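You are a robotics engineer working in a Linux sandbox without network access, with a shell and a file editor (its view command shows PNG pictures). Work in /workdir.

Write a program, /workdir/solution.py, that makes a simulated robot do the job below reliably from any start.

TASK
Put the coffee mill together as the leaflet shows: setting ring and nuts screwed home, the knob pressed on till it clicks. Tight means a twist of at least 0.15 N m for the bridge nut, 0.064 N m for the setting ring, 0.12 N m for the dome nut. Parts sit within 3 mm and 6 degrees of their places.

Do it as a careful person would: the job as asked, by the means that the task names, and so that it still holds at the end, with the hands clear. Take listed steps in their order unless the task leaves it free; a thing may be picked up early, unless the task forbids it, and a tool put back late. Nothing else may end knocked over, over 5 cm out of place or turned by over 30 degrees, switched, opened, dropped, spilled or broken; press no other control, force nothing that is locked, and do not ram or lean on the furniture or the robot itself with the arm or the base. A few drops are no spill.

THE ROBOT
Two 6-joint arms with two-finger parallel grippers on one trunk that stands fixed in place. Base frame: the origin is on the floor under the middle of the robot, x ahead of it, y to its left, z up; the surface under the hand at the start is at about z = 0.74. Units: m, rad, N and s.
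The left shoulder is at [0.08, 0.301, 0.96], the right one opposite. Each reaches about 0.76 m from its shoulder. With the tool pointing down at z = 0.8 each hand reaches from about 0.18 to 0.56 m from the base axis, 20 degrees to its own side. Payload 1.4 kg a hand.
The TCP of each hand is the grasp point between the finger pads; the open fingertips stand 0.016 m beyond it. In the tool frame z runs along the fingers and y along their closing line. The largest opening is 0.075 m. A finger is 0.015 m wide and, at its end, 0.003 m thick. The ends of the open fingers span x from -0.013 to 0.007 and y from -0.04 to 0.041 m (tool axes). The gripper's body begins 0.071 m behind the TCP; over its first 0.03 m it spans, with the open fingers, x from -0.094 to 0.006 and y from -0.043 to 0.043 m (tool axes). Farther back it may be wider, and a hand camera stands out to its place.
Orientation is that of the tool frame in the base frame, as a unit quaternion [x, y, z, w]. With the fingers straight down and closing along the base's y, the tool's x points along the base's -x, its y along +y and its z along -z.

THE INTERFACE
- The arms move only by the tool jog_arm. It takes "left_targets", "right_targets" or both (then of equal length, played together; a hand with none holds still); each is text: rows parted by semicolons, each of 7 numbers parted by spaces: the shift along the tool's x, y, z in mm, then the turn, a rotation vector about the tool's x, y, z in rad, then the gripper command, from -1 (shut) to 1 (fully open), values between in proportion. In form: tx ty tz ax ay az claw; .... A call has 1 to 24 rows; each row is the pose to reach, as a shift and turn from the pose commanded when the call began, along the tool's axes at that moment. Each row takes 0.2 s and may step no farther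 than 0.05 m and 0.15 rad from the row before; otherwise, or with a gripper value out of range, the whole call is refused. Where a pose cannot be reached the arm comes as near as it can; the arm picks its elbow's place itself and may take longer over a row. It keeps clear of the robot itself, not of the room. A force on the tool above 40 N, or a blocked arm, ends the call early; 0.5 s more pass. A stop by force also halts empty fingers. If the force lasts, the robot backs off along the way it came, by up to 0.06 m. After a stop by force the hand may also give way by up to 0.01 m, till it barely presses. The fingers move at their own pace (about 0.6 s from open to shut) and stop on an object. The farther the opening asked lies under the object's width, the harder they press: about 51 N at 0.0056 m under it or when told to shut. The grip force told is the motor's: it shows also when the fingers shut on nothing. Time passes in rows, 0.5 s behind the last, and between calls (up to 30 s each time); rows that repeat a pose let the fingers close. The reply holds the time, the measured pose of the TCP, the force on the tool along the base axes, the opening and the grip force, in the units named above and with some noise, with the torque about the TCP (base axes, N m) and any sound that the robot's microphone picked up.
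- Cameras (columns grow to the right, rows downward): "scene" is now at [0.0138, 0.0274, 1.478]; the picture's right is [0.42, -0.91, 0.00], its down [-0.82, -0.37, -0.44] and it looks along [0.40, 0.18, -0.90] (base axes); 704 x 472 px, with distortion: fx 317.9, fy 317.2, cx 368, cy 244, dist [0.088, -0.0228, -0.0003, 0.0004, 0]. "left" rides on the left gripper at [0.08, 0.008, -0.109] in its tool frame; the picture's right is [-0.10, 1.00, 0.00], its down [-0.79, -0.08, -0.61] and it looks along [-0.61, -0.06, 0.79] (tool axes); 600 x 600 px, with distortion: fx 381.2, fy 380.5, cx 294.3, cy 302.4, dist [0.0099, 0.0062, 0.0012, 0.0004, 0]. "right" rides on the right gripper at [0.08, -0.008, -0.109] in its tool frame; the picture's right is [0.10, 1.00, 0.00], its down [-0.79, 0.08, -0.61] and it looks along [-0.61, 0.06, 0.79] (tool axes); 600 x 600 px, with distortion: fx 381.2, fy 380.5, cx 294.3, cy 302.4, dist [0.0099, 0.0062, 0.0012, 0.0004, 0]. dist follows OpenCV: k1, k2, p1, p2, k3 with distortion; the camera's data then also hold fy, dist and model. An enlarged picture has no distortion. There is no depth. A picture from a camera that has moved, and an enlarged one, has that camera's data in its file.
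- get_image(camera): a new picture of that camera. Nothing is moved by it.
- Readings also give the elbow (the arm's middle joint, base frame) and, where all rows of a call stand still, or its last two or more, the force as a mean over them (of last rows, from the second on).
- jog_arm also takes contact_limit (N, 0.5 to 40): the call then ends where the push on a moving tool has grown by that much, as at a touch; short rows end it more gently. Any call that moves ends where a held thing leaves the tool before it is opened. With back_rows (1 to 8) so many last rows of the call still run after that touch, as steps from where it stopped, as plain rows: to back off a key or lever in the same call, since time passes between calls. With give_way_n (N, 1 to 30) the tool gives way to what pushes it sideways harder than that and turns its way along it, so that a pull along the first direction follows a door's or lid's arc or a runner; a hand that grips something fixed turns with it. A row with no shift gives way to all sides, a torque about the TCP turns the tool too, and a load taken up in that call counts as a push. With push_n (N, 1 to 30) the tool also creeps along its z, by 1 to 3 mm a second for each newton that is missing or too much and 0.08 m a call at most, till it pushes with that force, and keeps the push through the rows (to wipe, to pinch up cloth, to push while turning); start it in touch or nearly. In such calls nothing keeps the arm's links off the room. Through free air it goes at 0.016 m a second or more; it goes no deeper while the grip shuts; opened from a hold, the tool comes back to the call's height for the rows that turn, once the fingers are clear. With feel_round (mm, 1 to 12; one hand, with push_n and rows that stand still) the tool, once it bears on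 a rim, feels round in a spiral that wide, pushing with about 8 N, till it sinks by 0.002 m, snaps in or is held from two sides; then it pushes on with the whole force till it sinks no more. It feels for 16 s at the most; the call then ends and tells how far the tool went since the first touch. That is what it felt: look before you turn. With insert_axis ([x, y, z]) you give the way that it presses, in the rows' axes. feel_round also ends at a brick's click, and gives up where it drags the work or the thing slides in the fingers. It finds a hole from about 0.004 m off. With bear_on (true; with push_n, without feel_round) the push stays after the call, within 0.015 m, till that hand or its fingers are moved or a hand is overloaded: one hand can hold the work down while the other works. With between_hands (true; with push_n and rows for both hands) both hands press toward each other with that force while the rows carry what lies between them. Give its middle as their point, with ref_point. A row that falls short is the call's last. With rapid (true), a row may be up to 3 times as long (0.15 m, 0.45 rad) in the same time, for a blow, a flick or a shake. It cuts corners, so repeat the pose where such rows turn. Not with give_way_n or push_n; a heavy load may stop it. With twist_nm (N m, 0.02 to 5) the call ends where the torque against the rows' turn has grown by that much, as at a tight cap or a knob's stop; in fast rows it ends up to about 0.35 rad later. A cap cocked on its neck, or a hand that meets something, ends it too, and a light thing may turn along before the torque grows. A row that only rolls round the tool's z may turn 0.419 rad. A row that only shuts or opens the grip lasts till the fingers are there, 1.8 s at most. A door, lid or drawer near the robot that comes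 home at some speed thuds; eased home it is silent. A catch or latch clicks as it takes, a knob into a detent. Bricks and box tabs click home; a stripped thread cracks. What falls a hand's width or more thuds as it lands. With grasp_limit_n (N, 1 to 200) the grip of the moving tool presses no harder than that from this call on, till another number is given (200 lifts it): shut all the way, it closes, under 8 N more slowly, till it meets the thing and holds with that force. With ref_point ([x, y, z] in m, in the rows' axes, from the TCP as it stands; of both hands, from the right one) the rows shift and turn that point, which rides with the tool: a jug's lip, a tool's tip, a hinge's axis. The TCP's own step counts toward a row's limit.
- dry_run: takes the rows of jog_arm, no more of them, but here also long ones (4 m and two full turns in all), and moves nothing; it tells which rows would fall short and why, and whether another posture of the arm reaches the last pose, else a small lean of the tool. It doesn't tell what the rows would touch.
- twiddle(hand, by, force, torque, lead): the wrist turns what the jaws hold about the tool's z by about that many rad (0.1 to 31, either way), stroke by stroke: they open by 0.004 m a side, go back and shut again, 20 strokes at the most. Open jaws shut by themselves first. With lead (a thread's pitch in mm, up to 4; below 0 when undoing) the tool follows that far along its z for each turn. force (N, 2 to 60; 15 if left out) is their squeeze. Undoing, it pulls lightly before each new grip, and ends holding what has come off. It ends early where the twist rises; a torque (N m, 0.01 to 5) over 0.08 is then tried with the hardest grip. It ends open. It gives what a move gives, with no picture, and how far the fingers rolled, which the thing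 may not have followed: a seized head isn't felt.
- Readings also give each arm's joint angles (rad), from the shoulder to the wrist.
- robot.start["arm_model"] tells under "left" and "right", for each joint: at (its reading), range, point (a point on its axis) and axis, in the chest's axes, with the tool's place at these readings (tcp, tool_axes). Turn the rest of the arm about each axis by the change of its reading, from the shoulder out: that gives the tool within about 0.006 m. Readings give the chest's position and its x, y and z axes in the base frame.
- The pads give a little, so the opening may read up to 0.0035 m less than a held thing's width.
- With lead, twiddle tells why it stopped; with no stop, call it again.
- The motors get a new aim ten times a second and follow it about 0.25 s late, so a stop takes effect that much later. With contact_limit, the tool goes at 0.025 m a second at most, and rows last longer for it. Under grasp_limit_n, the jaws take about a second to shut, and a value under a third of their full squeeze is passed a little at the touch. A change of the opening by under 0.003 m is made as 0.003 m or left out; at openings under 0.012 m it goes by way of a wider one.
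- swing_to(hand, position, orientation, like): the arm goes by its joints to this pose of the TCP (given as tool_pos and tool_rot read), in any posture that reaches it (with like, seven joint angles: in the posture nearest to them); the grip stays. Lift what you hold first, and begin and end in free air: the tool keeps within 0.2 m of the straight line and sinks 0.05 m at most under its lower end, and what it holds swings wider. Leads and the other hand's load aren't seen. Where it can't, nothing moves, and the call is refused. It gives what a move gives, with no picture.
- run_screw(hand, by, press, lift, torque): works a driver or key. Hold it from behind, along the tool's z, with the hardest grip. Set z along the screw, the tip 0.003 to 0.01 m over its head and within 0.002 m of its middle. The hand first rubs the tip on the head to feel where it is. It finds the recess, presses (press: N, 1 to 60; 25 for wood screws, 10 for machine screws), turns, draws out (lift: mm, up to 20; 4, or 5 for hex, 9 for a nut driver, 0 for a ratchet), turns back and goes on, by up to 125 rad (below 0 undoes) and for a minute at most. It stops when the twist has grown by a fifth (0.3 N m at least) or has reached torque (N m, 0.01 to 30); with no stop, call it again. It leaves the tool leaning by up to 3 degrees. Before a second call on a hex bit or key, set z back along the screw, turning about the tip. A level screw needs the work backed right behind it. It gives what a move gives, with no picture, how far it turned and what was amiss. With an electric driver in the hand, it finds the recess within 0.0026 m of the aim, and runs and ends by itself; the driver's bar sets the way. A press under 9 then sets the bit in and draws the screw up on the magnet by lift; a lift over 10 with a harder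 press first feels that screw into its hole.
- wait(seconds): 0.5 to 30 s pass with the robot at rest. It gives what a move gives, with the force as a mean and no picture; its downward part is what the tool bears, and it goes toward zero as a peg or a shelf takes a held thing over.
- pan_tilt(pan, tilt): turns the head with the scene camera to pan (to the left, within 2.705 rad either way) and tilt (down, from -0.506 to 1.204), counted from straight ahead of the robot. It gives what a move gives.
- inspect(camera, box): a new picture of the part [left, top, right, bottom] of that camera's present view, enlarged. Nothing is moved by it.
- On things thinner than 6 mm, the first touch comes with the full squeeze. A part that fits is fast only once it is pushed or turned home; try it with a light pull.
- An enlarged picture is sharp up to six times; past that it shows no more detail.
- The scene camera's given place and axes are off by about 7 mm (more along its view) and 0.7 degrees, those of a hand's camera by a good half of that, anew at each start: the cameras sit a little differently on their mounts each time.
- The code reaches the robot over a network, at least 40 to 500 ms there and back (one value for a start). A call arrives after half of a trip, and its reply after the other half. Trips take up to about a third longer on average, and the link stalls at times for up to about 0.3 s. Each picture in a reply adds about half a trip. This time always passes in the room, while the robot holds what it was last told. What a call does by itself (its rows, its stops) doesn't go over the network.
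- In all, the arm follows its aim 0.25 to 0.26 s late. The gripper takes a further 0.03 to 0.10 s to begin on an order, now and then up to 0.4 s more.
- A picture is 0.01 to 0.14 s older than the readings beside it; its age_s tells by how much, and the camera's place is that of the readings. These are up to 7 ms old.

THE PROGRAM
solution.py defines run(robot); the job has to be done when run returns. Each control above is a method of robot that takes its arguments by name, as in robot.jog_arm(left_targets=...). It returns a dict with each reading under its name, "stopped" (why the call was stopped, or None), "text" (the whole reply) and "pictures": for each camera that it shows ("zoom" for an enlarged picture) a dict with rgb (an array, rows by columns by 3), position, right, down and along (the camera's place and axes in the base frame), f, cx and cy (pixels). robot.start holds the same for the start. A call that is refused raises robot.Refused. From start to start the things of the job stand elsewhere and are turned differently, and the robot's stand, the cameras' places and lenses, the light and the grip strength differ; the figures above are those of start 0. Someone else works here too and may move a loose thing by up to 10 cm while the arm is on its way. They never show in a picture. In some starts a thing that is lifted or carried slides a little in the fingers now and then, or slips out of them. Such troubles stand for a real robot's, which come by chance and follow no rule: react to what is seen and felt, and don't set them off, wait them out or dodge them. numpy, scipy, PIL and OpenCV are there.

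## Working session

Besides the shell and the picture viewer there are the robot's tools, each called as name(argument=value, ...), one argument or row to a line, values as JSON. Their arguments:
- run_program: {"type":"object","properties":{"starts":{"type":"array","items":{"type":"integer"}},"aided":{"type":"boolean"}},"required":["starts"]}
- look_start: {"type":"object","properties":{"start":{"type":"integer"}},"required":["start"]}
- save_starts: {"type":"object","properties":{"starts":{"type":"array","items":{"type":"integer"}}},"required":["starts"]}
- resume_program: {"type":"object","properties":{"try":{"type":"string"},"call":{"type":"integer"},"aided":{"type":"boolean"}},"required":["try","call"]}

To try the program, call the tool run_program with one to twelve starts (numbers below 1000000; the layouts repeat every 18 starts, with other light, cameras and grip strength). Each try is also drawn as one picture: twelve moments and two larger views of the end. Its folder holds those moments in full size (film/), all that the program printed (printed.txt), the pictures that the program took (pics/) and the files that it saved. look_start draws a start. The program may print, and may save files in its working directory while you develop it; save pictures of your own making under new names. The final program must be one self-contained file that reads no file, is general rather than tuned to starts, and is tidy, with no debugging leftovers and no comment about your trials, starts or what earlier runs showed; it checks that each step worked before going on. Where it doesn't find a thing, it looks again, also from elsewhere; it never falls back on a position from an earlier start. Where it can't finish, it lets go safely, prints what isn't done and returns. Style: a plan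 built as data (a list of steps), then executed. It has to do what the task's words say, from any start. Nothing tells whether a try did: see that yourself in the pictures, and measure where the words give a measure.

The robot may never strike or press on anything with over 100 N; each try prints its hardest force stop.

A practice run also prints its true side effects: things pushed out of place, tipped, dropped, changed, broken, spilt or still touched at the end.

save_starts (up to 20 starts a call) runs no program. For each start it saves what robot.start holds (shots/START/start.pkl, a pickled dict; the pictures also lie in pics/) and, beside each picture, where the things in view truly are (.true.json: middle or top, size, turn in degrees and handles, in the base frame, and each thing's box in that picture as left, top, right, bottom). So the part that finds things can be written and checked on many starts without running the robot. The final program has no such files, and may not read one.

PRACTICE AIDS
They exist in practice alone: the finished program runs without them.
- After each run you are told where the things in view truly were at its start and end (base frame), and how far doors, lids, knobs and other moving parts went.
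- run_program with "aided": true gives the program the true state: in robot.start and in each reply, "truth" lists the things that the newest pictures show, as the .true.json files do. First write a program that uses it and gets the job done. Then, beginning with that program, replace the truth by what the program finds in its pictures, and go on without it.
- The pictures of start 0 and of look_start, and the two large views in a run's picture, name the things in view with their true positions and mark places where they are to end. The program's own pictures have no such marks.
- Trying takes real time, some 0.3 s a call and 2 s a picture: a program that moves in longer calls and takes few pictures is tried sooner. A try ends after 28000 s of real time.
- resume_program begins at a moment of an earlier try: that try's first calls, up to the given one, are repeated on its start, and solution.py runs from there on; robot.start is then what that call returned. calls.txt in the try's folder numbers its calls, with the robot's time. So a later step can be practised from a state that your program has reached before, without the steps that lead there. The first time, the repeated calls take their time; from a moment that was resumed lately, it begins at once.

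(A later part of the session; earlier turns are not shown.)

```bash
cd /workdir && cat src/62_world.py src/75_holds.py src/77_route.py src/80_hands.py
```

```text
# ---------------------------------------------------------------- the things on the table

class Body:
    """A thing whose pose is kept within its parent: the room (None), the arm that holds it, or the case."""

    def __init__(self, name, kind, belief):
        self.name, self.kind, self.belief = name, kind, belief
        self.shape = SHAPES[kind]
        self.cloud = self.shape.cloud()
        if kind in BOARDS:
            self.cloud = self.cloud[self.cloud[:, 2] > BOARD]
        self.parent, self.known, self.fitted = None, False, False
        self.hints, self.missed_at = [], []

    def frame(self):
        return self.belief.follow(self.parent.frame() if self.parent else self.belief.fixed(pose()), self.name)

    @property
    def T(self):
        return self.frame().T

    @property
    def local(self):
        return self.belief.values[self.name]

    def put(self, T, doubt, parent=None):
        self.belief.put(self.name, T, doubt)
        self.parent, self.known = parent, True

    def hand_to(self, parent):
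        frame = self.frame()
        self.belief.replace(self.name, frame.seen_from(parent.frame()) if parent else frame)
        self.parent = parent

    def respin(self, by):
        """Count the turn of a round body from elsewhere."""
        self.belief.values[self.name] = self.local @ turn(z=by)

    def turn_over(self):
        self.belief.values[self.name] = self.local @ shift(*2 * self.shape.centre) @ turn(x=np.pi)

    def sink(self, by):
        self.belief.values[self.name] = shift(z=-by) @ self.local

    def unsettle(self, shifts, turns, about=None):
        """It may have moved by about this much (m, rad) along its parent's axes, turning about a point of its own."""
        point = self.local[:3, :3] @ (self.shape.centre if about is None else about)
        self.belief.blur(self.name, about_point(point, shifts, turns))

    def level_at(self, height, deviation=0.2 * MM):
        """It is known to stand upright at this height within its parent."""
        frame = self.belief.follow(self.belief.fixed(pose()), self.name)
        self.belief.observe(frame.J[2:5], np.r_[height - frame.T[2, 3], rotvec(swing(frame.T[:3, 2], UP))[:2]],
                            (deviation, 0.004, 0.004))


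class World:
    """The arms, the things and the room between them."""

    def __init__(self, start):
        self.belief = Belief()
        self.arms = {hand: Arm(hand, start, self.belief) for hand in SIDES}
        self.bodies = {name: Body(name, name.rstrip(' 12'), self.belief) for name in NAMES}
        self.belief.put('scene camera', pose(), spread(5 * MM, 5 * MM, 9 * MM, [0.01] * 3))

    def __getitem__(self, name):
        return self.bodies[name]

    def other(self, arm):
        return next(other for other in self.arms.values() if other is not arm)

    def known(self, *apart):
        return [body for body in self.bodies.values() if body.known and getattr(body.parent, 'known', True) and body not in apart]

    def floor(self, points, margin=0.002):
        """Height of the table or board under the points; a board counts from margin outside its edges."""
        height = np.full(points.shape[:-1], TABLE)
        for board in (self[name] for name in BOARDS if self[name].known):
            within = np.abs(apply(inv(board.local), points)[..., :2]) < board.shape.high[:2] + margin
            height[within.all(-1)] = TABLE + BOARD
        return height

    def inland(self, points):
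        """How far points are within the outline of both boards, where the table is sure to be."""
        corners = np.vstack([apply(self[name].T, self[name].shape.corners)[:, :2] for name in BOARDS])
        sides = ConvexHull(corners).equations
        return -(points[..., :2] @ sides[:, :2].T + sides[:, 2]).max(-1)

    def elbow_room(self, points, *apart):
        """How far points are from the nearest thing, seen from above."""
        things = np.vstack([apply(body.T, body.cloud) for body in self.known(*apart)])
        return cKDTree(things[:, :2]).query(points[..., :2])[0]

    def keep_above_floor(self, body):
        """A body that seems sunk into the table or a board lies that much higher."""
        points = apply(body.T, body.shape.corners)
        sunk = (self.floor(points, -0.005) - points[:, 2]).max()
        if sunk > 0.0015 and body.kind not in FACING:
            self.belief.observe(body.frame().J[2:3], np.array([sunk]), [0.0015])
            body.unsettle(1.5 * MM, 0)

    def obstacles(self, arm, *apart, arms=True):
        """Points on all that an arm must keep clear of, other than the table and the boards' tops."""
        clouds = [apply(body.T, body.cloud) for body in self.known(arm.load, *apart)]
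        clouds += [other.skin() for other in self.arms.values() if arms and other is not arm]
        edges = [np.linspace(PLATE.high * (1, -1, 1), PLATE.high, 60) - UP * below for below in (0, 0.028, 0.056)]
        return np.vstack(clouds + edges)

    def headroom(self, tools, opening):
        """How far the fingers and the housings are above the table, for one tool pose or many."""
        rooms = []
        for corners in hand_corners(opening):
            points = corners @ np.swapaxes(tools[..., :3, :3], -1, -2) + tools[..., None, :3, 3]
            room = np.minimum(points[..., 2] - self.floor(points), box_distance(points, PLATE.low, PLATE.high))
            rooms.append(room.min(-1))
        return rooms

    def clearance(self, hand, T, opening, obstacles, floor=True):
        """The least gap around the fingers, and around the rest of the arm, with the tool at T."""
        fingers, rest = self.headroom(T, opening)
        fingers = fingers if floor else 1.0
        near = apply(inv(T), obstacles[((obstacles - apply(T, (0, 0, -0.09))) ** 2).sum(1) < 0.19 ** 2])
        fingers = finger_distance(near[near[:, 2] > -0.1], opening).min(initial=fingers)
        near = near[near[:, 2] < -0.03]
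        rest = min(box_distance(near, *box).min(initial=rest) for box in HOUSINGS)
        for (radius, _), (a, b) in list(zip(LINKS, link_ends(hand, inverse(hand, T))))[1:]:
            tall = obstacles[obstacles[:, 2] > min(a[2], b[2]) - 0.08] - a
            along = np.clip(tall @ (b - a) / norm(b - a) ** 2, 0, 1)
            rest = min(np.linalg.norm(tall - np.outer(along, b - a), axis=1).min(initial=1), b[2] - TABLE - BOARD,
                       rest + radius) - radius
        return fingers, rest

    def load_clearance(self, shape, T, obstacles):
        corners = apply(T, shape.corners)
        near = obstacles[((obstacles - apply(T, shape.centre)) ** 2).sum(1) < (shape.radius + 0.05) ** 2]
        return box_distance(apply(inv(T), near), shape.low, shape.high).min(initial=(corners[:, 2] - self.floor(corners)).min())
# ---------------------------------------------------------------- ways to hold a thing

DOWN = pose(np.diag([-1.0, 1.0, -1.0]))


class Grip:
    """A way to pinch a body. The fingers close along the y axis of place and reach depth (mm) beyond it."""

    def __init__(self, body, place, width, depth, pitch, cost):
        self.place, self.width, self.misses = place, width * MM, 0
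        self.tool = place @ turn(y=pitch) @ DOWN @ shift(z=depth * MM - TIP)
        self.opening = min(self.width + 0.014, WIDEST)
        points = apply(inv(self.tool), body.cloud)
        self.back = min(TIP - points[:, 2].min() + 0.022, 0.065)
        self.room = min(finger_distance(points, self.opening).min(), *(box_distance(points, *box).min() / 3 for box in HOUSINGS))
        self.cost = cost + 2 * short_of(self.room, 0.005)


def short_of(value, enough):
    return np.maximum(1 - value / enough, 0) ** 2


def grips_for(body, kind=None):
    """Grips at each of a body's places, from above and pitched by up to the most. The first depth is the best."""
    grips = [Grip(body, pose(rot(way), np.array(at) * MM), width, depth, pitch, cost + 0.25 * rank)
             for places, width, depths, most, cost in PINCHES[kind or body.kind] for at, way in places
             for rank, depth in enumerate(depths) for pitch in np.radians(np.arange(-180, 180, 10)) if abs(pitch) <= most]
    return [grip for grip in grips if grip.room > 0.001]


def on_axis(*heights):
    return [((0, 0, height), (0, 0, 0)) for height in heights]


def both_ways(*places):
    return [(at, rotvec(rot(way) @ rot((0, 0, half)))) for at, way in places for half in (0, np.pi)]


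# Where each thing is pinched: places (point and turn), width and depths in mm, the most pitch, and a cost.
PINCHES = {
    'case': [(both_ways(*(((x, 0, 96), (0, 0, np.pi / 2)) for x in (-51, 51))), 11.6, (14,), 0.55, 0)],
    'drawer': [(both_ways(*(((x, -98.1, 37), (0, 0, 0)) for x in (-23, 23))), 7.2, (10,), 0.9, 0),
               (both_ways(*(((x, -52, 31), (0, 0, np.pi / 2)) for x in (-41.4, 41.4))), 4.8, (10,), 0.9, 0.5),
               (both_ways(((0, -2.4, 31), (0, 0, 0))), 4.8, (10,), 0.9, 0.5)],
    'before the drawer': [(both_ways(((0, -136.4, 24), (0, 0, 0))), 0.0, (6,), 0.9, 0)],
    'ring burr': [(on_axis(14.5), 43.8, (3.5,), 4, 0), (on_axis(12), 43.8, (5,), 4, 0.6)],
    'spindle': [(on_axis(76), 7.8, (14,), 4, 0), (on_axis(54), 7.8, (5, 3.5), 4, 0.3)],
    'funnel': [(both_ways(((0, 37.2, 30), (-0.535, 0, 0))), 3.0, (9,), 0.9, 0)],
    'bridge': [(both_ways(((0, 0, 4), (0, 0, 0))), 31.7, (6, 3), 0.9, 0)],
    'bush': [(on_axis(11), 21.8, (3.5, 1.5, -0.5), 4, 0)],
    'bridge nut': [(on_axis(6.5), 19.2, (4.8, 3, 1, -1), 4, 0)],
    'thrust washer': [(on_axis(1), 28.0, (3.5, 0.8), 0.9, 0)],
    'setting ring': [(on_axis(5), 35.0, (3.5, 2, 0), 4, 0)],
    'lock washer': [(on_axis(1), 23.8, (3.0, 0.8), 0.9, 0)],
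    'crank': [(both_ways(((0, 0, 6.5), (0, 0, 0))), 23.6, (3, 1), 0.9, 0)],
    'dome nut': [(on_axis(7.5), 17.2, (5, 3, 1, -1), 4, 0)],
    'knob': [(on_axis(22), 27.2, (7, 4), 4, 0)],
}


def levelled(T):
    """The pose turned about its own z until its y is level."""
    return T @ turn(z=np.arctan2(T[2, 1], T[2, 0])) if abs(T[2, 2]) < 0.9995 else T


def beyond(value, limit, scale):
    return (np.maximum(value - limit, 0) / scale) ** 2


class Station:
    """Where a body is taken up or let go: any of the poses will do, each at its cost. It comes or leaves along way (m).

    Fine work wants an upright tool, a view from above, and a bent elbow, since a stretched arm moves jerkily.
    Where only so many of the first poses are stable, a body that is let go in another drops into one of those."""

    def __init__(self, poses, way=UP * 0.03, cost=0.0, fine=False, stable=None):
        self.poses, self.way, self.cost, self.fine, self.stable = np.array(poses), way, cost, fine, stable


class Holds:
    """What it costs an arm to hold a body at a station, by pose and grip. Obstacles are heeded only when needed."""

    def __init__(self, world, arm, station, grips, obstacles):
        self.world, self.arm, self.station, self.grips, self.obstacles = world, arm, station, grips, obstacles
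        self.tools = station.poses[:, None] @ np.array([grip.tool for grip in grips])
        joints = np.array([inverse(arm.hand, shift(*way) @ self.tools) for way in (0 * UP, station.way)])
        room, elbow = leeway(joints).min(0), joints[..., 2].min(0)
        lean = np.arccos(np.clip(-self.tools[..., 2, 2], -1, 1))
        lowest = (self.tools[..., 2, :3] @ np.vstack(hand_corners(0.0)).T).min(-1) + self.tools[..., 2, 3]
        costs = np.add.outer(station.cost, [grip.cost for grip in grips]) + 0.8 * lean ** 2 + 2 * short_of(room, 0.25)
        costs += (8 if station.fine else 2) * short_of(elbow - LIMITS[2, 0], 1.0)
        if station.fine:
            sight = np.arccos(np.clip(-self.tools[..., 2, :3] @ SIGHT, -1, 1))
            costs += np.where(lean < 1, beyond(lean, 0.45, 0.1) + beyond(sight, 0.85, 0.1), np.inf)
        for T in arm.shunned:
            apart = inv(T) @ self.tools - pose()
            costs += 4 * short_of(np.linalg.norm(apart * (1, 1, 1, 4), axis=(-2, -1)), 1.5)
        self.costs = np.where((room > 0.01) & (lowest > TABLE), costs, np.inf)
        self.checked = np.zeros(self.costs.shape, bool)

    def check(self, at):
        """Add to one hold what its lack of room costs. The others grow a little less promising."""
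        world, arm, T, grip = self.world, self.arm, self.tools[at], self.grips[at[1]]
        self.checked[at] = True
        self.costs[~self.checked] += 0.01
        least = np.array([min(world.headroom(T, opening)[0] for opening in (grip.opening, grip.width)), 1, 1, 1, 1])
        stops = T, T @ shift(z=-0.3 * grip.back), T @ shift(z=-grip.back), shift(*self.station.way) @ T
        for stop, opening in [(stop, grip.opening) for stop in stops] + [(T, grip.width + 0.003)]:
            q, gaps = arm.solve(stop), world.clearance(arm.hand, stop, opening, self.obstacles, floor=False)
            least[1:] = np.minimum(least[1:], (*gaps, leeway(q), off_body(arm.hand, q, opening)))
            if (least < (-0.0015, 0.0003, 0.006, 0.015, 0.003)).any():
                self.costs[at] = np.inf
                return
        self.costs[at] += short_of(least, np.array([0.0015, 0.006, 0.03, 0.15, 0.02])) @ (1, 1.5, 3, 2, 3)
        self.costs[at] += 8 * (least[0] < 0.0002)

    def best(self):
        """The index of the cheapest hold, or None."""
        while np.isfinite(self.costs.min()):
            at = np.unravel_index(self.costs.argmin(), self.costs.shape)
            if self.checked[at]:
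                return at
            self.check(at)
        return None
# ---------------------------------------------------------------- how a thing gets from here to there

CHANGE_OF_GRIP = 2.5


def free_spots(world, body, count=24):
    """Level places on the table or the boards with room around them, and how much room (m)."""
    spots = np.array([(x, y, TABLE) for x in np.arange(0.21, 0.56, 0.015) for y in np.arange(-0.3, 0.6, 0.015)])
    spots = spots[world.inland(spots) > 0.025]
    ring = level(circle(body.shape.radius + 0.008, 12), 0)
    spots[:, 2] = world.floor(spots[:, None] + ring).max(1)
    spots = spots[world.floor(spots[:, None] + ring * (1 if body.shape.turned else 0.35)).min(1) == spots[:, 2]]
    room = world.elbow_room(spots, body) - body.shape.radius
    reach = np.max([np.linalg.norm((spots - foot(hand))[:, :2], axis=1) for hand in SIDES], 0)
    chosen = []
    for k in np.argsort(np.maximum(reach, 0.42) - 2 * np.minimum(room, 0.05)):
        if room[k] > 0.012 and len(chosen) < count and all(norm(spots[k] - spots[j]) > 0.04 for j in chosen):
            chosen.append(k)
    return spots[chosen], room[chosen]


def rested(shape, T):
    """A shape that is turned as at T, with its middle over the origin and its lowest point level with it."""
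    R = T[:3, :3]
    return pose(R, -np.r_[R[:2] @ shape.centre, (shape.corners @ R[2]).min()])


def stages(world, body):
    """Stations at which a body can be put down to be taken up again in another way.

    One that is being turned over may be let go a little short of that, to drop the rest of the way."""
    shape, upright = body.shape, body.T[2, 2] > 0.9 and not body.parent
    tilts = np.array([0, -1, 1, -2, 2][:1 if upright else 5 if shape.high[2] < 0.02 else 3]) * 0.17
    ways = [([rested(shape, T)], 0, 1) for T in spun(pose(), 8) if not shape.turned]
    if shape.turned and body.kind != 'spindle':
        ways.append(([rested(shape, T @ turn(y=tilt)) for tilt in tilts for T in spun(pose(), 24)],
                     np.repeat(12 * tilts ** 2, 24) + 3 * ('washer' in body.kind), 24))
    if body.kind in LYING and (body.kind == 'spindle' or body.T[2, 2] < 0.5):
        slopes = np.radians(LYING[body.kind]) + tilts[:3]
        ways += [([rested(shape, half) for slope in slopes for half in spun(T @ turn(y=slope), 2)],
                  np.repeat(30 * tilts[:3] ** 2, 2) + 0.5, 2) for T in spun(pose(), 8)]
    return [Station(shift(*spot) @ poses, cost=cost + 2 * short_of(room, 0.05), stable=stable)
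            for spot, room in zip(*free_spots(world, body)) for poses, cost, stable in ways]


def sites(world):
    """Poses in which the case can stand, the present one first, and how awkward each makes the work.

    The left hand must reach the studs from above and the drawer's start, the right one the spindle from the side."""
    case, drawer = world['case'], world['drawer']
    spots = [shift(x, y, TABLE) for x in np.arange(0.32, 0.48, 0.01) for y in np.arange(-0.08, 0.3, 0.01)]
    poses = np.concatenate([[case.T], *(spun(spot, 24) for spot in spots)])

    def at(xs, ys):
        points = np.array([(x * MM, y * MM, 0, 1) for x in xs for y in ys])
        return points @ poses[:, :3].transpose(0, 2, 1)

    def reach(hand, points):
        return np.linalg.norm((points - foot(hand))[..., :2], axis=-1).max(1)

    base, lane = at(*[np.linspace(-69, 69, 7)] * 2), at(np.linspace(-50, 50, 5), np.linspace(-190, -80, 5))
    rim = at(*[np.linspace(-80, 80, 5)] * 2)
    room, lane_room = world.elbow_room(base, case).min(1), world.elbow_room(lane, case, drawer).min(1)
    helper, overhang = foot('right') - poses[:, :3, 3], -world.inland(base).min(1)
    askew = np.arctan2(poses[:, 1, 0], poses[:, 0, 0]) - np.arctan2(helper[:, 1], helper[:, 0]) + np.radians(115)
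    costs = (beyond(reach('left', at((-51, 51), [0])), 0.37, 0.03) + beyond(0.345, poses[:, 0, 3], 0.015)
             + beyond(abs(reach('right', at([0], [0])) - 0.5), 0.025, 0.03) + beyond(reach('left', at([0], [-170])), 0.45, 0.03)
             + 2 * np.sin(askew) ** 2 - np.cos(askew) + 2 * short_of(room, 0.045) + 12 * short_of(lane_room, 0.03)
             + beyond(-world.inland(lane).min(1), 0.03, 0.035) + beyond(overhang, 0.03, 0.025)
             + beyond(0.25, lane[..., 0].min(1), 0.015) + (world.floor(rim) > TABLE).any(1))
    barred = (world.floor(base) > TABLE).any(1) | (room < 0.012) | (overhang > 0.055)
    order = np.where(barred, np.inf, costs)[1:].reshape(-1, 24).argsort(0)[:12:3] * 24 + np.arange(24) + 1
    chosen = [0, *(k for k in order.ravel() if not barred[k])]
    return poses[chosen], costs[chosen]


def as_it_lies(world, body):
    """The station at which a body is. A round one may be taken at any turn, such as along the edge of a board."""
    if not body.shape.turned:
        return Station([body.T])
    edgewise = [spun(body.T @ turn(z=yaw_of(inv(body.T) @ world[name].T)), 4) for name in BOARDS]
    return Station(np.concatenate([spun(levelled(body.T), 24), *edgewise]))


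def route(world, body, goal, change=CHANGE_OF_GRIP):
    """The first leg of the cheapest way to the goal: the arm, its grip, the tool's pose, and where to put the body."""
    grips, arms = grips_for(body), list(world.arms.values())
    obstacles = world.obstacles(arms[0], body, arms=False)

    def holds(station):
        return [Holds(world, arm, station, grips, obstacles) for arm in arms]

    def cheapest(stops):
        while True:
            takes = np.array([[each.costs[:each.station.stable].min(0) for each in stop] for stop in stops])
            cost, path = shortest(takes, np.array([[each.costs.min(0) for each in stop] for stop in stops]), change)
            unchecked = []
            for k, (stop, (arm, grip)) in enumerate(path):
                each = stops[stop][arm]
                at = each.costs[:None if k % 2 else each.station.stable, grip].argmin(), grip
                unchecked += [(each, at)] * (not each.checked[at])
            if np.isinf(cost) or not unchecked:
                return cost, path
            for each, at in unchecked:
                if not each.checked[at]:
                    each.check(at)

    stops = [holds(as_it_lies(world, body)), holds(goal)]
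    cost, path = cheapest(stops)
    if cost > change + 1 and body.kind != 'case':
        stops += [holds(stage) for stage in stages(world, body)]
        cost, path = cheapest(stops)
    if np.isinf(cost):
        raise Trouble(f'no way to bring the {body.name} to its place')
    (_, (arm, grip)), (stop, _) = path[:2]
    taking = stops[0][arm]
    return arms[arm], grips[grip], taking.tools[taking.costs[:, grip].argmin(), grip], stops[stop][arm].station


def shortest(takes, puts, change):
    """The cheapest chain of holds from stop 0 to stop 1, given the costs of taking and putting by stop, arm and grip."""
    grips, takes, puts = takes.shape[2], takes.reshape(len(takes), -1), puts.reshape(len(puts), -1)
    held, trails = takes[0], [[(0, k)] for k in range(takes.shape[1])]
    best = np.inf, []
    for _ in range(4 if len(puts) > 2 else 1):
        k = (held + puts[1]).argmin()
        best = min(best, (held[k] + puts[1, k], trails[k] + [(1, k)]), key=first)
        if len(puts) > 2:
            put = held + puts[2:]
            by = put.argmin(1)
            taken = put.min(1)[:, None] + change + takes[2:]
            held = taken.min(0)
            trails = [trails[by[m]] + [(m + 2, by[m]), (m + 2, k)] for k, m in enumerate(taken.argmin(0))]
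    return best[0], [(stop, divmod(k, grips)) for stop, k in best[1]]
# ---------------------------------------------------------------- taking up and putting down

ROUGH = (1.2 * MM, 1.2 * MM, 3 * MM, 0.025, 0.025, 0.025)


class Hands:
    """Moves things about, watching them all the way."""

    def __init__(self, rig, eyes):
        self.rig, self.eyes, self.world, self.belief = rig, eyes, rig.world, rig.world.belief
        self.finder = Finder(rig, eyes)

    def approach(self, arm, body, grip, tool):
        """Bring the open hand before a body, to grip it with the tool at this pose. Tells whether that still suits."""
        if body.shape.turned:
            body.respin(yaw_of(inv(body.T) @ tool @ inv(grip.tool)))
        self.rig.park(self.world.other(arm))
        self.rig.travel(arm, arm.nearest(tool @ shift(z=-grip.back)), grip.opening)
        suits = self.finder.confirm(arm, body)
        if body.shape.turned:
            body.respin(yaw_of(inv(body.T) @ tool @ inv(grip.tool)))
        return suits

    def take(self, arm, body, grip):
        """Close the fingers on a body that lies before them."""
        rig, eyes = self.rig, self.eyes
        for back in (grip.back, grip.back - 0.016):
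            rig.glide(arm, body.T @ grip.tool @ shift(z=-back))
            eyes.look(arm, body)
        rig.settle(arm, body.T @ grip.tool @ shift(z=-back), tolerances=ROUGH)
        rig.glide(arm, body.T @ grip.tool @ shift(z=-0.001), pace=0.3)
        eyes.look(arm, body)
        rig.settle(arm, body.T @ grip.tool, tolerances=(1.1 * MM, 1.1 * MM, 0.7 * MM, 0.025, 0.025, 0.025))
        rig.grip(arm, 0.0, 200 if body.kind == 'case' else 40)
        if not -0.0045 < arm.opening - grip.width < 0.003:
            rig.grip(arm, grip.opening)
            rig.glide(arm, arm.T @ shift(z=-grip.back))
            raise Lost(body, 'is not between the fingers')
        body.hand_to(arm)
        arm.load, arm.grip = body, grip
        body.unsettle((0.3 * MM, 1.5 * MM, 0.3 * MM), (0.04, 0.012, 0.04), grip.place[:3, 3])
        self.between_pads(body, grip)
        if body.kind == 'funnel':
            body.unsettle(0.5 * MM, 0.1, grip.place[:3, 3])

    def between_pads(self, body, grip):
        """The pads centre what they hold, and square up its flat or straight sides."""
        place = self.belief.follow(self.belief.fixed(pose()), body.name) @ grip.place
        axes = place.T[:3, {'knob': [], 'bridge': [2], 'crank': [2]}.get(body.kind, [0, 2])].T
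        self.belief.observe(np.vstack([place.J[1], np.cross(axes, (0, 1, 0)) @ place.J[3:]]),
                            -np.r_[place.T[1, 3], axes[:, 1]], [0.25 * MM] + [0.015] * len(axes))

    def watch(self, arm, least=300):
        """Look at what an arm holds and at what is around it. The body may have slid in the fingers, or out."""
        body, eyes = arm.load, self.eyes
        if arm.opening < arm.grip.width * 0.5 - 0.001:
            body.hand_to(None)
            arm.load = None
            raise Lost(body, 'has slipped out of the fingers')
        view = eyes.picture(arm.hand, apply(body.T, body.shape.corners), least)
        eyes.follow_slide(view, body, arm.grip.place[:3, 3])
        return eyes.take_in(view)

    def lift(self, arm, way):
        self.rig.glide(arm, shift(*way) @ arm.T, pace=0.4)
        arm.load.unsettle(0.2 * MM, 0.015, arm.grip.place[:3, 3])
        self.watch(arm, 200)

    def carry(self, arm, T):
        """Bring the held body to about this pose. Returns the good fits of a look around there."""
        try:
            self.rig.travel(arm, arm.nearest(T @ inv(arm.load.local)))
        finally:
            fits = self.watch(arm, 600)
        return fits

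    def hold_at(self, arm, *stations):
        """The station and the pose that are best for a body as an arm holds it. The fingers may have to stop a little short."""
        grips, obstacles = [copy.copy(arm.grip) for _ in range(3)], self.world.obstacles(arm, arms=False)
        for short, grip in enumerate(grips):
            grip.tool, grip.cost = inv(arm.load.local) @ shift(z=-1.5 * short * MM), 2 * short
        options = [Holds(self.world, arm, station, grips, obstacles) for station in stations]
        for holds in sorted(options, key=lambda holds: holds.costs.min()):
            if (at := holds.best()) is not None:
                return holds.station, holds.station.poses[at[0]]
        raise Trouble(f'the {arm.load.name} cannot be put there as it is held')

    def let_go(self, arm, parent=None, fall=0.0):
        body, grip = arm.load, arm.grip
        body.hand_to(parent)
        arm.load = None
        self.rig.grip(arm, grip.opening)
        body.sink(fall)
        body.unsettle((0.7 * MM, 0.7 * MM, 1.5 * MM), 0.03)
        self.rig.glide(arm, arm.T @ shift(z=-grip.back), pace=0.4)

    def put_down(self, arm, *stations):
        rig, body = self.rig, arm.load
        station, goal = self.hold_at(arm, *stations)
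        self.carry(arm, shift(*station.way) @ goal)
        for height, pace in ((0.004, 0.4), (-0.002, 0.15)):
            rig.glide(arm, shift(z=height) @ goal @ inv(body.local), pace=pace)
        self.let_go(arm)
        if goal[2, 2] > 0.99 and body.kind != 'crank':
            body.level_at(goal[2, 3], 0.3 * MM)
        self.finder.confirm(arm, body)

    def set_aside(self, body):
        """Put a body on a free spot, if need be just as it is held."""
        stations = stages(self.world, body)
        arm = body.parent if isinstance(body.parent, Arm) else self.fetch(body, stations[0])
        as_held = [shift(z=0.004) @ rested(body.shape, T @ body.T) for T in spun(pose(), 12)]
        self.put_down(arm, *stations, *(Station(shift(*spot) @ as_held, cost=20) for spot in free_spots(self.world, body)[0]))

    def fetch(self, body, station):
        """Get hold of a body in a way that will do at the station, changing hands or grips if need be."""
        if isinstance(arm := body.parent, Arm):
            with contextlib.suppress(Trouble):
                if arm.grip.misses < 2 and self.hold_at(arm, station):
                    return arm
            self.set_aside(body)
        changes = 0
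        for _ in range(12):
            self.finder.seek(body)
            way = station.way if body.parent else UP * 0.025
            try:
                arm, grip, tool, stop = route(self.world, body, station, CHANGE_OF_GRIP * (1 + changes ** 2))
            except Trouble:
                self.finder.close_up(body)
                raise
            if self.approach(arm, body, grip, tool):
                self.take(arm, body, grip)
                self.lift(arm, way)
                if stop is station:
                    return arm
                self.put_down(arm, stop)
                changes += 1
        raise Trouble(f'no good hold on the {body.name}')
```

```bash
cd /workdir && cat src/42_hand.py src/45_rest.py src/60_arm.py src/65_rig.py
```

```text
# ---------------------------------------------------------------- the hand and what it takes up (tool axes)

TIP, WIDEST, MOTOR = 0.016, 0.075, 0.062
# The way from the hand's camera to the fingertips.
SIGHT = np.array([-0.555, 0.0, 0.832])
# Sections of a finger in mm: z, far edge, near edge, inner bevel, thickness at the near and far edge, bevel's start.
FINGER = np.array([(-71, -94, 7.2, 5, 25, 25, -17), (-60, -94, 7.2, 5, 25, 25, -17), (-52, -73, 7.8, 4.7, 21.4, 23.2, -17),
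                   (-41, -50, 7.2, 2.6, 18.5, 19.5, -14), (-28, -36.8, 7.2, 2.2, 13, 13.7, -8.3),
                   (-11, -25.6, 6.8, 1.2, 6.3, 6.3, 0.3), (0, -19, 6.5, 0.5, 4.8, 4.5, 5.9),
                   (14.8, -6.3, 6.4, 0.7, 2.2, 2.2, 6), (16, -3.5, 4.8, 0.1, 1.3, 1.8, 3.5)], float)
# Boxes (low and high corner): palm, wrist motors, the camera's strut, the camera.
HOUSINGS = np.array([[(-95, -45, -101), (7, 45, -71)], [(-76, -32, -200), (-12, 32, -101)],
                     [(-20, -15, -130), (80, 15, -104)], [(70, -24, -135), (103, 24, -101)]]) * MM
PLATE = Shape([('black', block(-100, 158, -435, 435, 803, 866))])
PALM = Shape([('black', block(-95, 8, -58, 58, -101, -68))])
SHELL = Shape([('black', block(*(box / MM).T.ravel())) for box in HOUSINGS])
LINKS = [(radius, Shape([('black', lathe([(0, -40), (radius / MM, -40), (radius / MM, length / MM + 40),
                                          (0, length / MM + 40)], 8))]))
         for radius, length in ((0.05, UPPER_ARM), (0.045, norm(FOREARM)), (0.042, WRIST), (0.04, MOTOR))]


def link_ends(hand, q):
    """The ends of the upper arm, the forearm, the wrist and the motor that stands out from it."""
    _, points, axes = skeleton(hand, q)
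    return zip(points[1:5], [*points[2:5], points[4] - MOTOR * axes[4]])


def fingers_shape(opening):
    sections = [np.array([(far, 0), (start, 0), (near, bevel), (near, thick), (far, thick_far)]) + (0, opening / 2 / MM)
                for _, far, near, bevel, thick, thick_far, start in FINGER]
    return Shape([('black', capped(*(level((s * (1, side))[::side], z) for s, z in zip(sections, FINGER[:, 0]))))
                  for side in (-1, 1)])


def box_distance(points, low, high):
    return np.linalg.norm(np.maximum(np.maximum(low - points, points - high), 0), axis=-1)


def finger_distance(points, opening):
    """About how far points (tool axes) are from the fingers."""
    x, y, z = points.T
    far, thick = (np.interp(z, FINGER[:, 0] * MM, FINGER[:, k] * MM) for k in (1, 5))
    across = np.abs(y) - opening / 2
    outside = [np.maximum(z - TIP, -0.071 - z), np.maximum((far - x) * 0.72, x - 0.007),
               np.maximum(-across, (across - thick) * 0.95)]
    return np.linalg.norm(np.maximum(outside, 0), axis=0) + np.minimum(np.max(outside, 0), 0)


def hand_corners(opening):
    """Points on the fingers' edges, and the corners of the housings."""
    z = np.array([16, 14.8, 8, 0, -11, -28, -44, -60])
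    far, near, thick = (np.interp(z, FINGER[:, 0], FINGER[:, k]) for k in (1, 2, 5))
    fingers = [np.c_[x, side * (opening / 2 / MM + y), z] * MM for x in (far, near) for y in (0 * z, thick) for side in (-1, 1)]
    boxes = [(x, y, z) for box in HOUSINGS for x in box[:, 0] for y in box[:, 1] for z in box[:, 2]]
    return np.vstack(fingers), np.array(boxes)


def off_body(hand, q, opening):
    """How much nearer the robot lets a hand come to its plate, its mast and the arm's own shoulder."""
    (T, points, _), (fingers, boxes) = skeleton(hand, q), hand_corners(opening)
    gaps = [box_distance(apply(T, np.vstack([fingers, boxes[:16]])), PLATE.low, PLATE.high).min() - 0.002]
    for top, radius in ((points[1] + 0.016 * UP, 0.046), ((-0.03, 0, 1.4), 0.045)):
        post = apply(inv(T), np.linspace(top, (*top[:2], PLATE.high[2]), 20))
        gaps += [box_distance(post, *box).min() - radius for box in HOUSINGS]
    return min(gaps)
# ---------------------------------------------------------------- how things lie

# The table's height, a board's thickness, the height of the rests on a board and that of the case's top.
TABLE, BOARD, REST, DECK = 0.74, 0.01, 0.009, 0.072
# Turned things that can lie on their side, and by how much their axis is then off the vertical (degrees).
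LYING = {'spindle': 96.8, 'bush': 90, 'bridge nut': 90, 'setting ring': 90, 'dome nut': 88, 'knob': 74, 'ring burr': 90}
UPENDED = ('ring burr', 'funnel', 'bush', 'dome nut')
BOARDS = ('left board', 'right board')
FACING = (*BOARDS, 'leaflet')
ON_RESTS = ('bridge', 'crank', 'thrust washer', 'lock washer')


def spun(T, count):
    """The pose turned about its own z in even steps."""
    return np.array([T @ turn(z=2 * np.pi * k / count) for k in range(count)])


def postures(kind, downhill):
    """The ways in which a thing may rest: its turn, whether it leans off a step, and how unusual that is."""
    shape = SHAPES[kind]
    if not shape.turned:
        return [(T, False, 0.0) for T in spun(pose(), 44) if kind not in FACING or T[0, 1] > 0.6]
    standing = [(pose(), False, 0.0)] + [(turn(x=np.pi), False, 0.04)] * (kind in UPENDED)
    most = np.arcsin(min(BOARD / shape.high[0] * 1.2, 0.7))
    leaning = [(turn(*np.cross(UP, unit(downhill)) * tilt) @ T, True, odd + 0.03) for T, _, odd in standing
               for tilt in np.linspace(most, 0, 3, endpoint=False) if norm(downhill) and kind != 'spindle']
    sideways = [(T @ turn(y=np.radians(LYING[kind])), False, 0.03)
                for T in spun(pose(), 44 if kind == 'spindle' else 16) if kind in LYING]
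    return standing + leaning + sideways
# ---------------------------------------------------------------- an arm as it really stands

# How far a joint's command must run ahead of it before it moves (rad), how hard it then pulls (N m / rad),
# and how far it moves the tool (m / rad).
STICKING = np.array([3.8, 13.0, 7.5, 4.5, 6.3, 6.8]) * 1e-3
STIFFNESS = np.array([80.0, 80.0, 80.0, 10.0, 10.0, 10.0])
LEVERS = np.array([0.4, 0.4, 0.35, 0.25, 0.17, 0.08])
# How far the readings may be off at the arm's foot, in its joints (see Arm.frame), and from move to move.
FOOT_DOUBT = spread([3 * MM] * 3, [0.01] * 3)
JOINT_DOUBT = spread([0.018] * 3, [0.035] * 3, 0.003, 0.003, 0.01, 0.01, [0.005] * 3, [0.0015] * 6)
DRIFT = spread([0.7 * MM] * 3, [0.003] * 3)


class Arm:
    """The readings of one arm, and its true pose as learnt from pictures.

    The joints are off by a constant, by their give under weight and by their play; what is left over drifts."""

    def __init__(self, hand, start, belief):
        self.hand, self.belief = hand, belief
        self.q = joint_angles(hand, start['arm_model'][hand]['at'])
        self.aim = forward(hand, self.q)
        self.lead = np.zeros(6)
        self.opening = self.asked = WIDEST
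        self.load = self.grip = None
        self.shunned = []
        self.mount = inv(self.aim) @ camera_pose(start['pictures'][hand])
        belief.put(hand + ' foot', shift(*foot(hand)), FOOT_DOUBT)
        belief.put(hand + ' joints', np.r_[np.zeros(6), 1, 0.5, 4, 4, np.full(3, 3), np.full(6, -1.2)] * 1e-3, JOINT_DOUBT)
        belief.put(hand + ' tool', pose(), spread([1.5 * MM] * 3, [0.008] * 3))
        belief.put(hand + ' drift', np.zeros(6), DRIFT)
        belief.put(hand + ' camera', self.mount, spread([3.5 * MM] * 3, [0.006] * 3))

    def read(self, T):
        """Take note of a reading of the tool's pose."""
        q = inverse(self.hand, T)
        moved = norm((q - self.q) * LEVERS)
        if moved > 0.4 * MM:
            keep = np.exp(-moved / 0.12 - 0.1)
            self.belief.blur(self.hand + ' drift', DRIFT * (1 - keep ** 2), keep)
        self.q, self.lead = q, inverse(self.hand, self.aim) - q - self.sag(q)

    def unlearn(self):
        """What was learnt of the arm in other postures may not hold in this one."""
        self.belief.blur(self.hand + ' foot', FOOT_DOUBT / 3)
        self.belief.blur(self.hand + ' joints', JOINT_DOUBT / 3)

    def sag(self, q):
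        """How much farther the joints must be told to go to bear the load."""
        if not self.load:
            return np.zeros(6)
        mass, middle = MASSES.get(self.load.kind, (0.02, (0, 0, 0)))
        lever = forward(self.hand, q)[:3, :3] @ apply(self.load.local, np.array(middle) * MM)
        return jacobian(self.hand, q).T @ np.r_[UP, np.cross(lever, UP)] * mass * 9.81 / STIFFNESS

    def frame(self, q=None):
        """Where the tool truly is at these readings."""
        hand, belief = self.hand, self.belief
        q = self.q if q is None else q
        weight = weight_torques(hand, q)
        errors = np.c_[np.eye(6), np.diag(weight)[:, 1:5], np.diag(np.tanh(weight / 0.15))[:, 3:],
                       np.diag(np.clip(self.lead / STICKING * 1.3, -1, 1))]
        q = q + errors @ belief.values[hand + ' joints']
        base = belief.follow(belief.fixed(pose()), hand + ' foot')
        frame = base @ (shift(*-foot(hand)) @ forward(hand, q))
        frame.J[:, belief.slots[hand + ' joints']] += jacobian(hand, q) @ errors
        frame = belief.follow(frame, hand + ' tool')
        frame.J[:, belief.slots[hand + ' drift']] += np.eye(6)
        return Frame(nudged(frame.T, belief.values[hand + ' drift']), frame.J)

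    @property
    def T(self):
        return self.frame().T

    def camera(self):
        return self.belief.follow(self.frame(), self.hand + ' camera')

    def solve(self, T):
        """The readings at which the tool truly is at T."""
        q = inverse(self.hand, T)
        for _ in range(3):
            q = inverse(self.hand, nudged(forward(self.hand, q), gap(self.frame(q).T, T)))
        return q

    def nearest(self, T):
        """Readings within the joints' ranges at which the tool is at T's place, leaning if it must."""
        q = self.solve(T)
        if leeway(q) < 0.01:
            q = self.solve(pose(self.frame(np.clip(q, *(LIMITS + (0.02, -0.02)).T)).T[:3, :3], T[:3, 3]))
        return np.clip(q, *LIMITS.T)

    def solids(self, q=None, opening=None):
        """The hand and the links as they stand, or as they would at other readings."""
        q = self.q if q is None else q
        T = self.frame(q).T
        links = [(shape, pose(swing(UP, unit(b - a)), a)) for (_, shape), (a, b) in zip(LINKS, link_ends(self.hand, q))]
        return [(fingers_shape(opening or self.opening), T), (PALM, T), (SHELL, T), *links]

    def skin(self, q=None, opening=None):
        return np.vstack([apply(T, np.vstack([shape.skin[0], shape.corners])) for shape, T in self.solids(q, opening)])
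# ---------------------------------------------------------------- driving the robot

class Trouble(Exception):
    """A step has not gone as it should."""


class Rig:
    """The robot's controls, with the joints' friction made up for."""

    def __init__(self, robot, world):
        self.robot, self.world = robot, world
        self.reply = robot.start
        self.heard = ''

    def call(self, control, **arguments):
        try:
            reply = getattr(self.robot, control)(**arguments)
        except self.robot.Refused as refusal:
            raise Trouble(f'{control} was refused: {refusal}') from refusal
        self.reply = reply
        self.heard += str(reply.get('heard', ''))
        self.take_readings()
        return reply

    def clicked(self):
        return 'snap' in self.heard or 'click' in self.heard

    def fell_short(self):
        return any('out of reach' in key for key in self.reply)

    def take_readings(self):
        for hand, arm in self.world.arms.items():
            told = forward(hand, joint_angles(hand, self.reply[hand + '_joint angles']))
            arm.read(pose(told[:3, :3], self.reply[hand + '_tool_pos']))
            arm.opening = self.reply[hand + '_width']

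    def anchor(self, arm):
        """Rows count from the robot's own aim, which it does not tell. Set that aim to where the arm stands."""
        aim = forward(arm.hand, arm.q + arm.sag(arm.q))
        with contextlib.suppress(Trouble):
            self.call('swing_to', hand=arm.hand, position=aim[:3, 3].tolist(), like=self.reply[arm.hand + '_joint angles'],
                      orientation=Rotation.from_matrix(aim[:3, :3]).as_quat().tolist())
            arm.aim = aim
            self.take_readings()

    def command(self, arm, aims, **options):
        """Play these commanded joint angles, a row each. Tells whether all were played."""
        rows = [arm.aim]
        for q in aims:
            aim = forward(arm.hand, q + arm.sag(q))
            step = gap(rows[-1], aim)
            count = int(max(norm(step[:3]) / 0.048, norm(step[3:]) / 0.146) / (3 if options.get('rapid') else 1)) + 1
            rows += [nudged(aim, step * ((k + 1) / count - 1)) for k in range(count)]
        for k in range(1, len(rows), 24):
            chunk = rows[k:k + 24]
            steps = [inv(arm.aim) @ T for T in chunk]
            text = ';'.join(' '.join(f'{v:.5f}' for v in (*step[:3, 3] / MM, *rotvec(step[:3, :3]), arm.asked / WIDEST * 2 - 1))
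                            for step in steps)
            reply = self.call('jog_arm', **{arm.hand + '_targets': text}, **options)
            whole = not reply['stopped'] and not self.fell_short()
            arm.aim = chunk[-1] if whole else forward(arm.hand, arm.q + arm.sag(arm.q))
            self.take_readings()
            if 'blocked' in (reply['stopped'] or ''):
                raise Trouble(f'the {arm.hand} arm is blocked')
            if not whole:
                return False
        return True

    def follow(self, arm, path, pace=1.0, **options):
        """Move the joints through a path of readings, easing in and out."""
        path = np.vstack([arm.q, path])
        lengths = np.maximum(np.linalg.norm(np.diff(path, axis=0) * LEVERS, axis=1) / 0.035,
                             np.abs(np.diff(path, axis=0)).max(1) / 0.125) / pace
        along = np.r_[0, np.cumsum(lengths + 1e-9)]
        count = int(np.ceil(along[-1] + 1.5 * min(along[-1], 1.5)))
        speeds = np.minimum(np.minimum(np.arange(count), np.arange(count)[::-1]) + 1, 3)
        marks = np.cumsum(speeds) / speeds.sum() * along[-1]
        rows = np.array([np.interp(marks, along, joint) for joint in path.T]).T
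        aims, lead, last = [], np.clip(arm.lead, -STICKING / 2, STICKING / 2), arm.q
        for q in rows:
            moves = np.abs(q - last) > 0.0018
            lead = np.where(moves, np.sign(q - last) * STICKING, lead)
            last = np.where(moves, q, last)
            aims.append(last + lead)
        return self.command(arm, aims, **options)

    def nudge(self, arm, change):
        """Turn the joints by a little, first taking up their friction."""
        way = np.sign(change) * (np.abs(change) > 0.001)
        lead = np.where(way, way * np.clip(way * arm.lead, 0.7 * STICKING, STICKING + 0.025) + 0.8 * change,
                        np.clip(arm.lead, -STICKING / 2, STICKING / 2))
        return self.command(arm, [arm.q + lead])

    def settle(self, arm, goal, point=pose(), tolerances=(0.55 * MM, 0.55 * MM, 1.3 * MM, 0.017, 0.017, 0.025)):
        """Bring a frame that rides with the tool to the goal. The wrist does the finest part of it."""
        weights = 1 / np.array(tolerances)
        for _ in range(7):
            T = arm.T
            miss = gap(T @ point, goal) * weights
            if np.abs(miss).max() < 1:
                return True
            J = jacobian(arm.hand, arm.q)
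            J[:3] -= skew((T @ point - T)[:3, 3]) @ J[3:]
            J = J * weights[:, None]
            for reluctance in ((60, 1e4, 1e4, 30, 30, 30), (20, 20, 20, 10, 10, 10)):
                change = np.linalg.solve(J.T @ J + spread(reluctance), J.T @ miss)
                if np.abs(miss - J @ change).max() < 0.75:
                    break
            self.nudge(arm, change)
        return False

    def glide(self, arm, *goals, pace=0.6, **options):
        """Move the tool in straight lines."""
        path, T = [], arm.T
        for goal in goals:
            step = gap(T, goal)
            count = int(max(norm(step[:3]) / 0.012, norm(step[3:]) / 0.1)) + 1
            path += [arm.nearest(nudged(T, step * (k + 1) / count)) for k in range(count)]
            T = goal
        return self.follow(arm, path, pace, **options)

    def press(self, arm, force, rest=None, rows=3):
        """Lean on what the tool touches with this force (N), from where it stands or from the readings rest."""
        rest = arm.q if rest is None else rest
        torques = jacobian(arm.hand, rest)[:3].T @ force
        aim, last = rest + torques / STIFFNESS + STICKING * np.tanh(torques / STIFFNESS / STICKING), arm.q + arm.lead
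        return self.command(arm, np.linspace(last, aim, rows + 1)[1:])

    def relax(self, arm):
        """Stop leaning on anything."""
        self.command(arm, np.linspace(arm.q + arm.lead, arm.q, 3)[1:])

    def grip(self, arm, opening, squeeze=200, relaxed=False):
        """Set the fingers' opening, or shut them with that force."""
        if relaxed:
            self.relax(arm)
        arm.asked = min(opening, WIDEST)
        self.command(arm, [arm.q + arm.lead], grasp_limit_n=squeeze)

    def travel(self, arm, q, opening=None):
        """Go to these readings by a free way: straight if that is clear, else over the top."""
        world, hand = self.world, arm.hand
        self.anchor(arm)
        obstacles = world.obstacles(arm)
        error = inv(forward(hand, arm.q)) @ arm.T, inv(forward(hand, q)) @ arm.frame(q).T
        wide = max(arm.opening, opening or 0)

        def room(q, share):
            T = forward(hand, q) @ nudged(error[0], gap(*error) * share)
            gaps = *world.clearance(hand, T, wide, obstacles), off_body(hand, q, wide) + 0.01
            return min(*gaps, world.load_clearance(arm.load.shape, T @ arm.load.local, obstacles) if arm.load else 1)

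        def shortfall(path):
            steps = [np.linspace(a, b, int(np.abs((b - a) * LEVERS).sum() / 0.015) + 2)[1:] for a, b in zip(path, path[1:])]
            steps = np.vstack(steps)
            ends = np.minimum(*(np.abs((steps - end) * LEVERS).sum(1) * 0.2 + least
                                for end, least in zip((path[0], path[-1]), at_ends)))
            worst = 0.0
            for k in np.argsort(np.abs(np.arange(len(steps)) - len(steps) / 2)):
                worst = max(worst, min(0.025, ends[k]) - room(steps[k], k / len(steps)))
                if worst >= best[0]:
                    break
            return worst

        at_ends = room(arm.q, 0) - 0.002, room(q, 1) - 0.002
        best = (0.02, None)
        for path in self.ways(hand, arm.q, q):
            best = min(best, (shortfall(path), path), key=first)
            if best[0] <= 0:
                break
        if best[0] > 0.012:
            arm.shunned += [arm.frame(q).T] * 2
            raise Trouble(f'no free way for the {hand} arm')
        arm.asked = arm.asked if opening is None else min(opening, WIDEST)
        if not self.follow(arm, best[1][1:], 0.8 if arm.load else 1.1) or np.abs(arm.lead).max() > 0.07:
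            self.relax(arm)
            raise Trouble(f'the {hand} arm was stopped on its way')

    @staticmethod
    def ways(hand, start, end):
        """Paths between two sets of joint angles, from the most direct to the most cautious."""
        def raised(q, height, inward):
            T = forward(hand, q)
            out = unit((T[:3, 3] - foot(hand)) * (1, 1, 0))
            T[:3, 3] += UP * max(height - T[2, 3], 0) - out * inward
            lifted = inverse(hand, T)
            return np.clip(lifted, LIMITS[:, 0] + 0.06, LIMITS[:, 1] - 0.06)

        yield [start, end]
        for inward in (0.0, 0.07, -0.06, 0.15):
            for height in (0.84, 0.89, 0.94, 0.99, 1.04):
                up, over = raised(start, height, inward), raised(end, height, inward)
                yield [start, up, over, end]
                yield [start, raised(start, height, 0), up, np.r_[over[0], up[1:]], over, raised(end, height, 0), end]

    def park(self, arm):
        """Fold an arm away to its own side, out of the head's view. What it holds stays over the table."""
        q = np.array([-SIDES[arm.hand] * 1.6, 0.35, 1.4, 1.3, 0.0, 0.0])
        if arm.load:
            x, y, _ = self.world[arm.hand + ' board'].T[:3, 3] - foot(arm.hand)
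            q = np.array([np.arctan2(y, x), 0.55, 1.25, 1.25, 0.0, arm.q[5]])
        if np.abs(q - arm.q).max() > 0.1:
            self.travel(arm, q)
```

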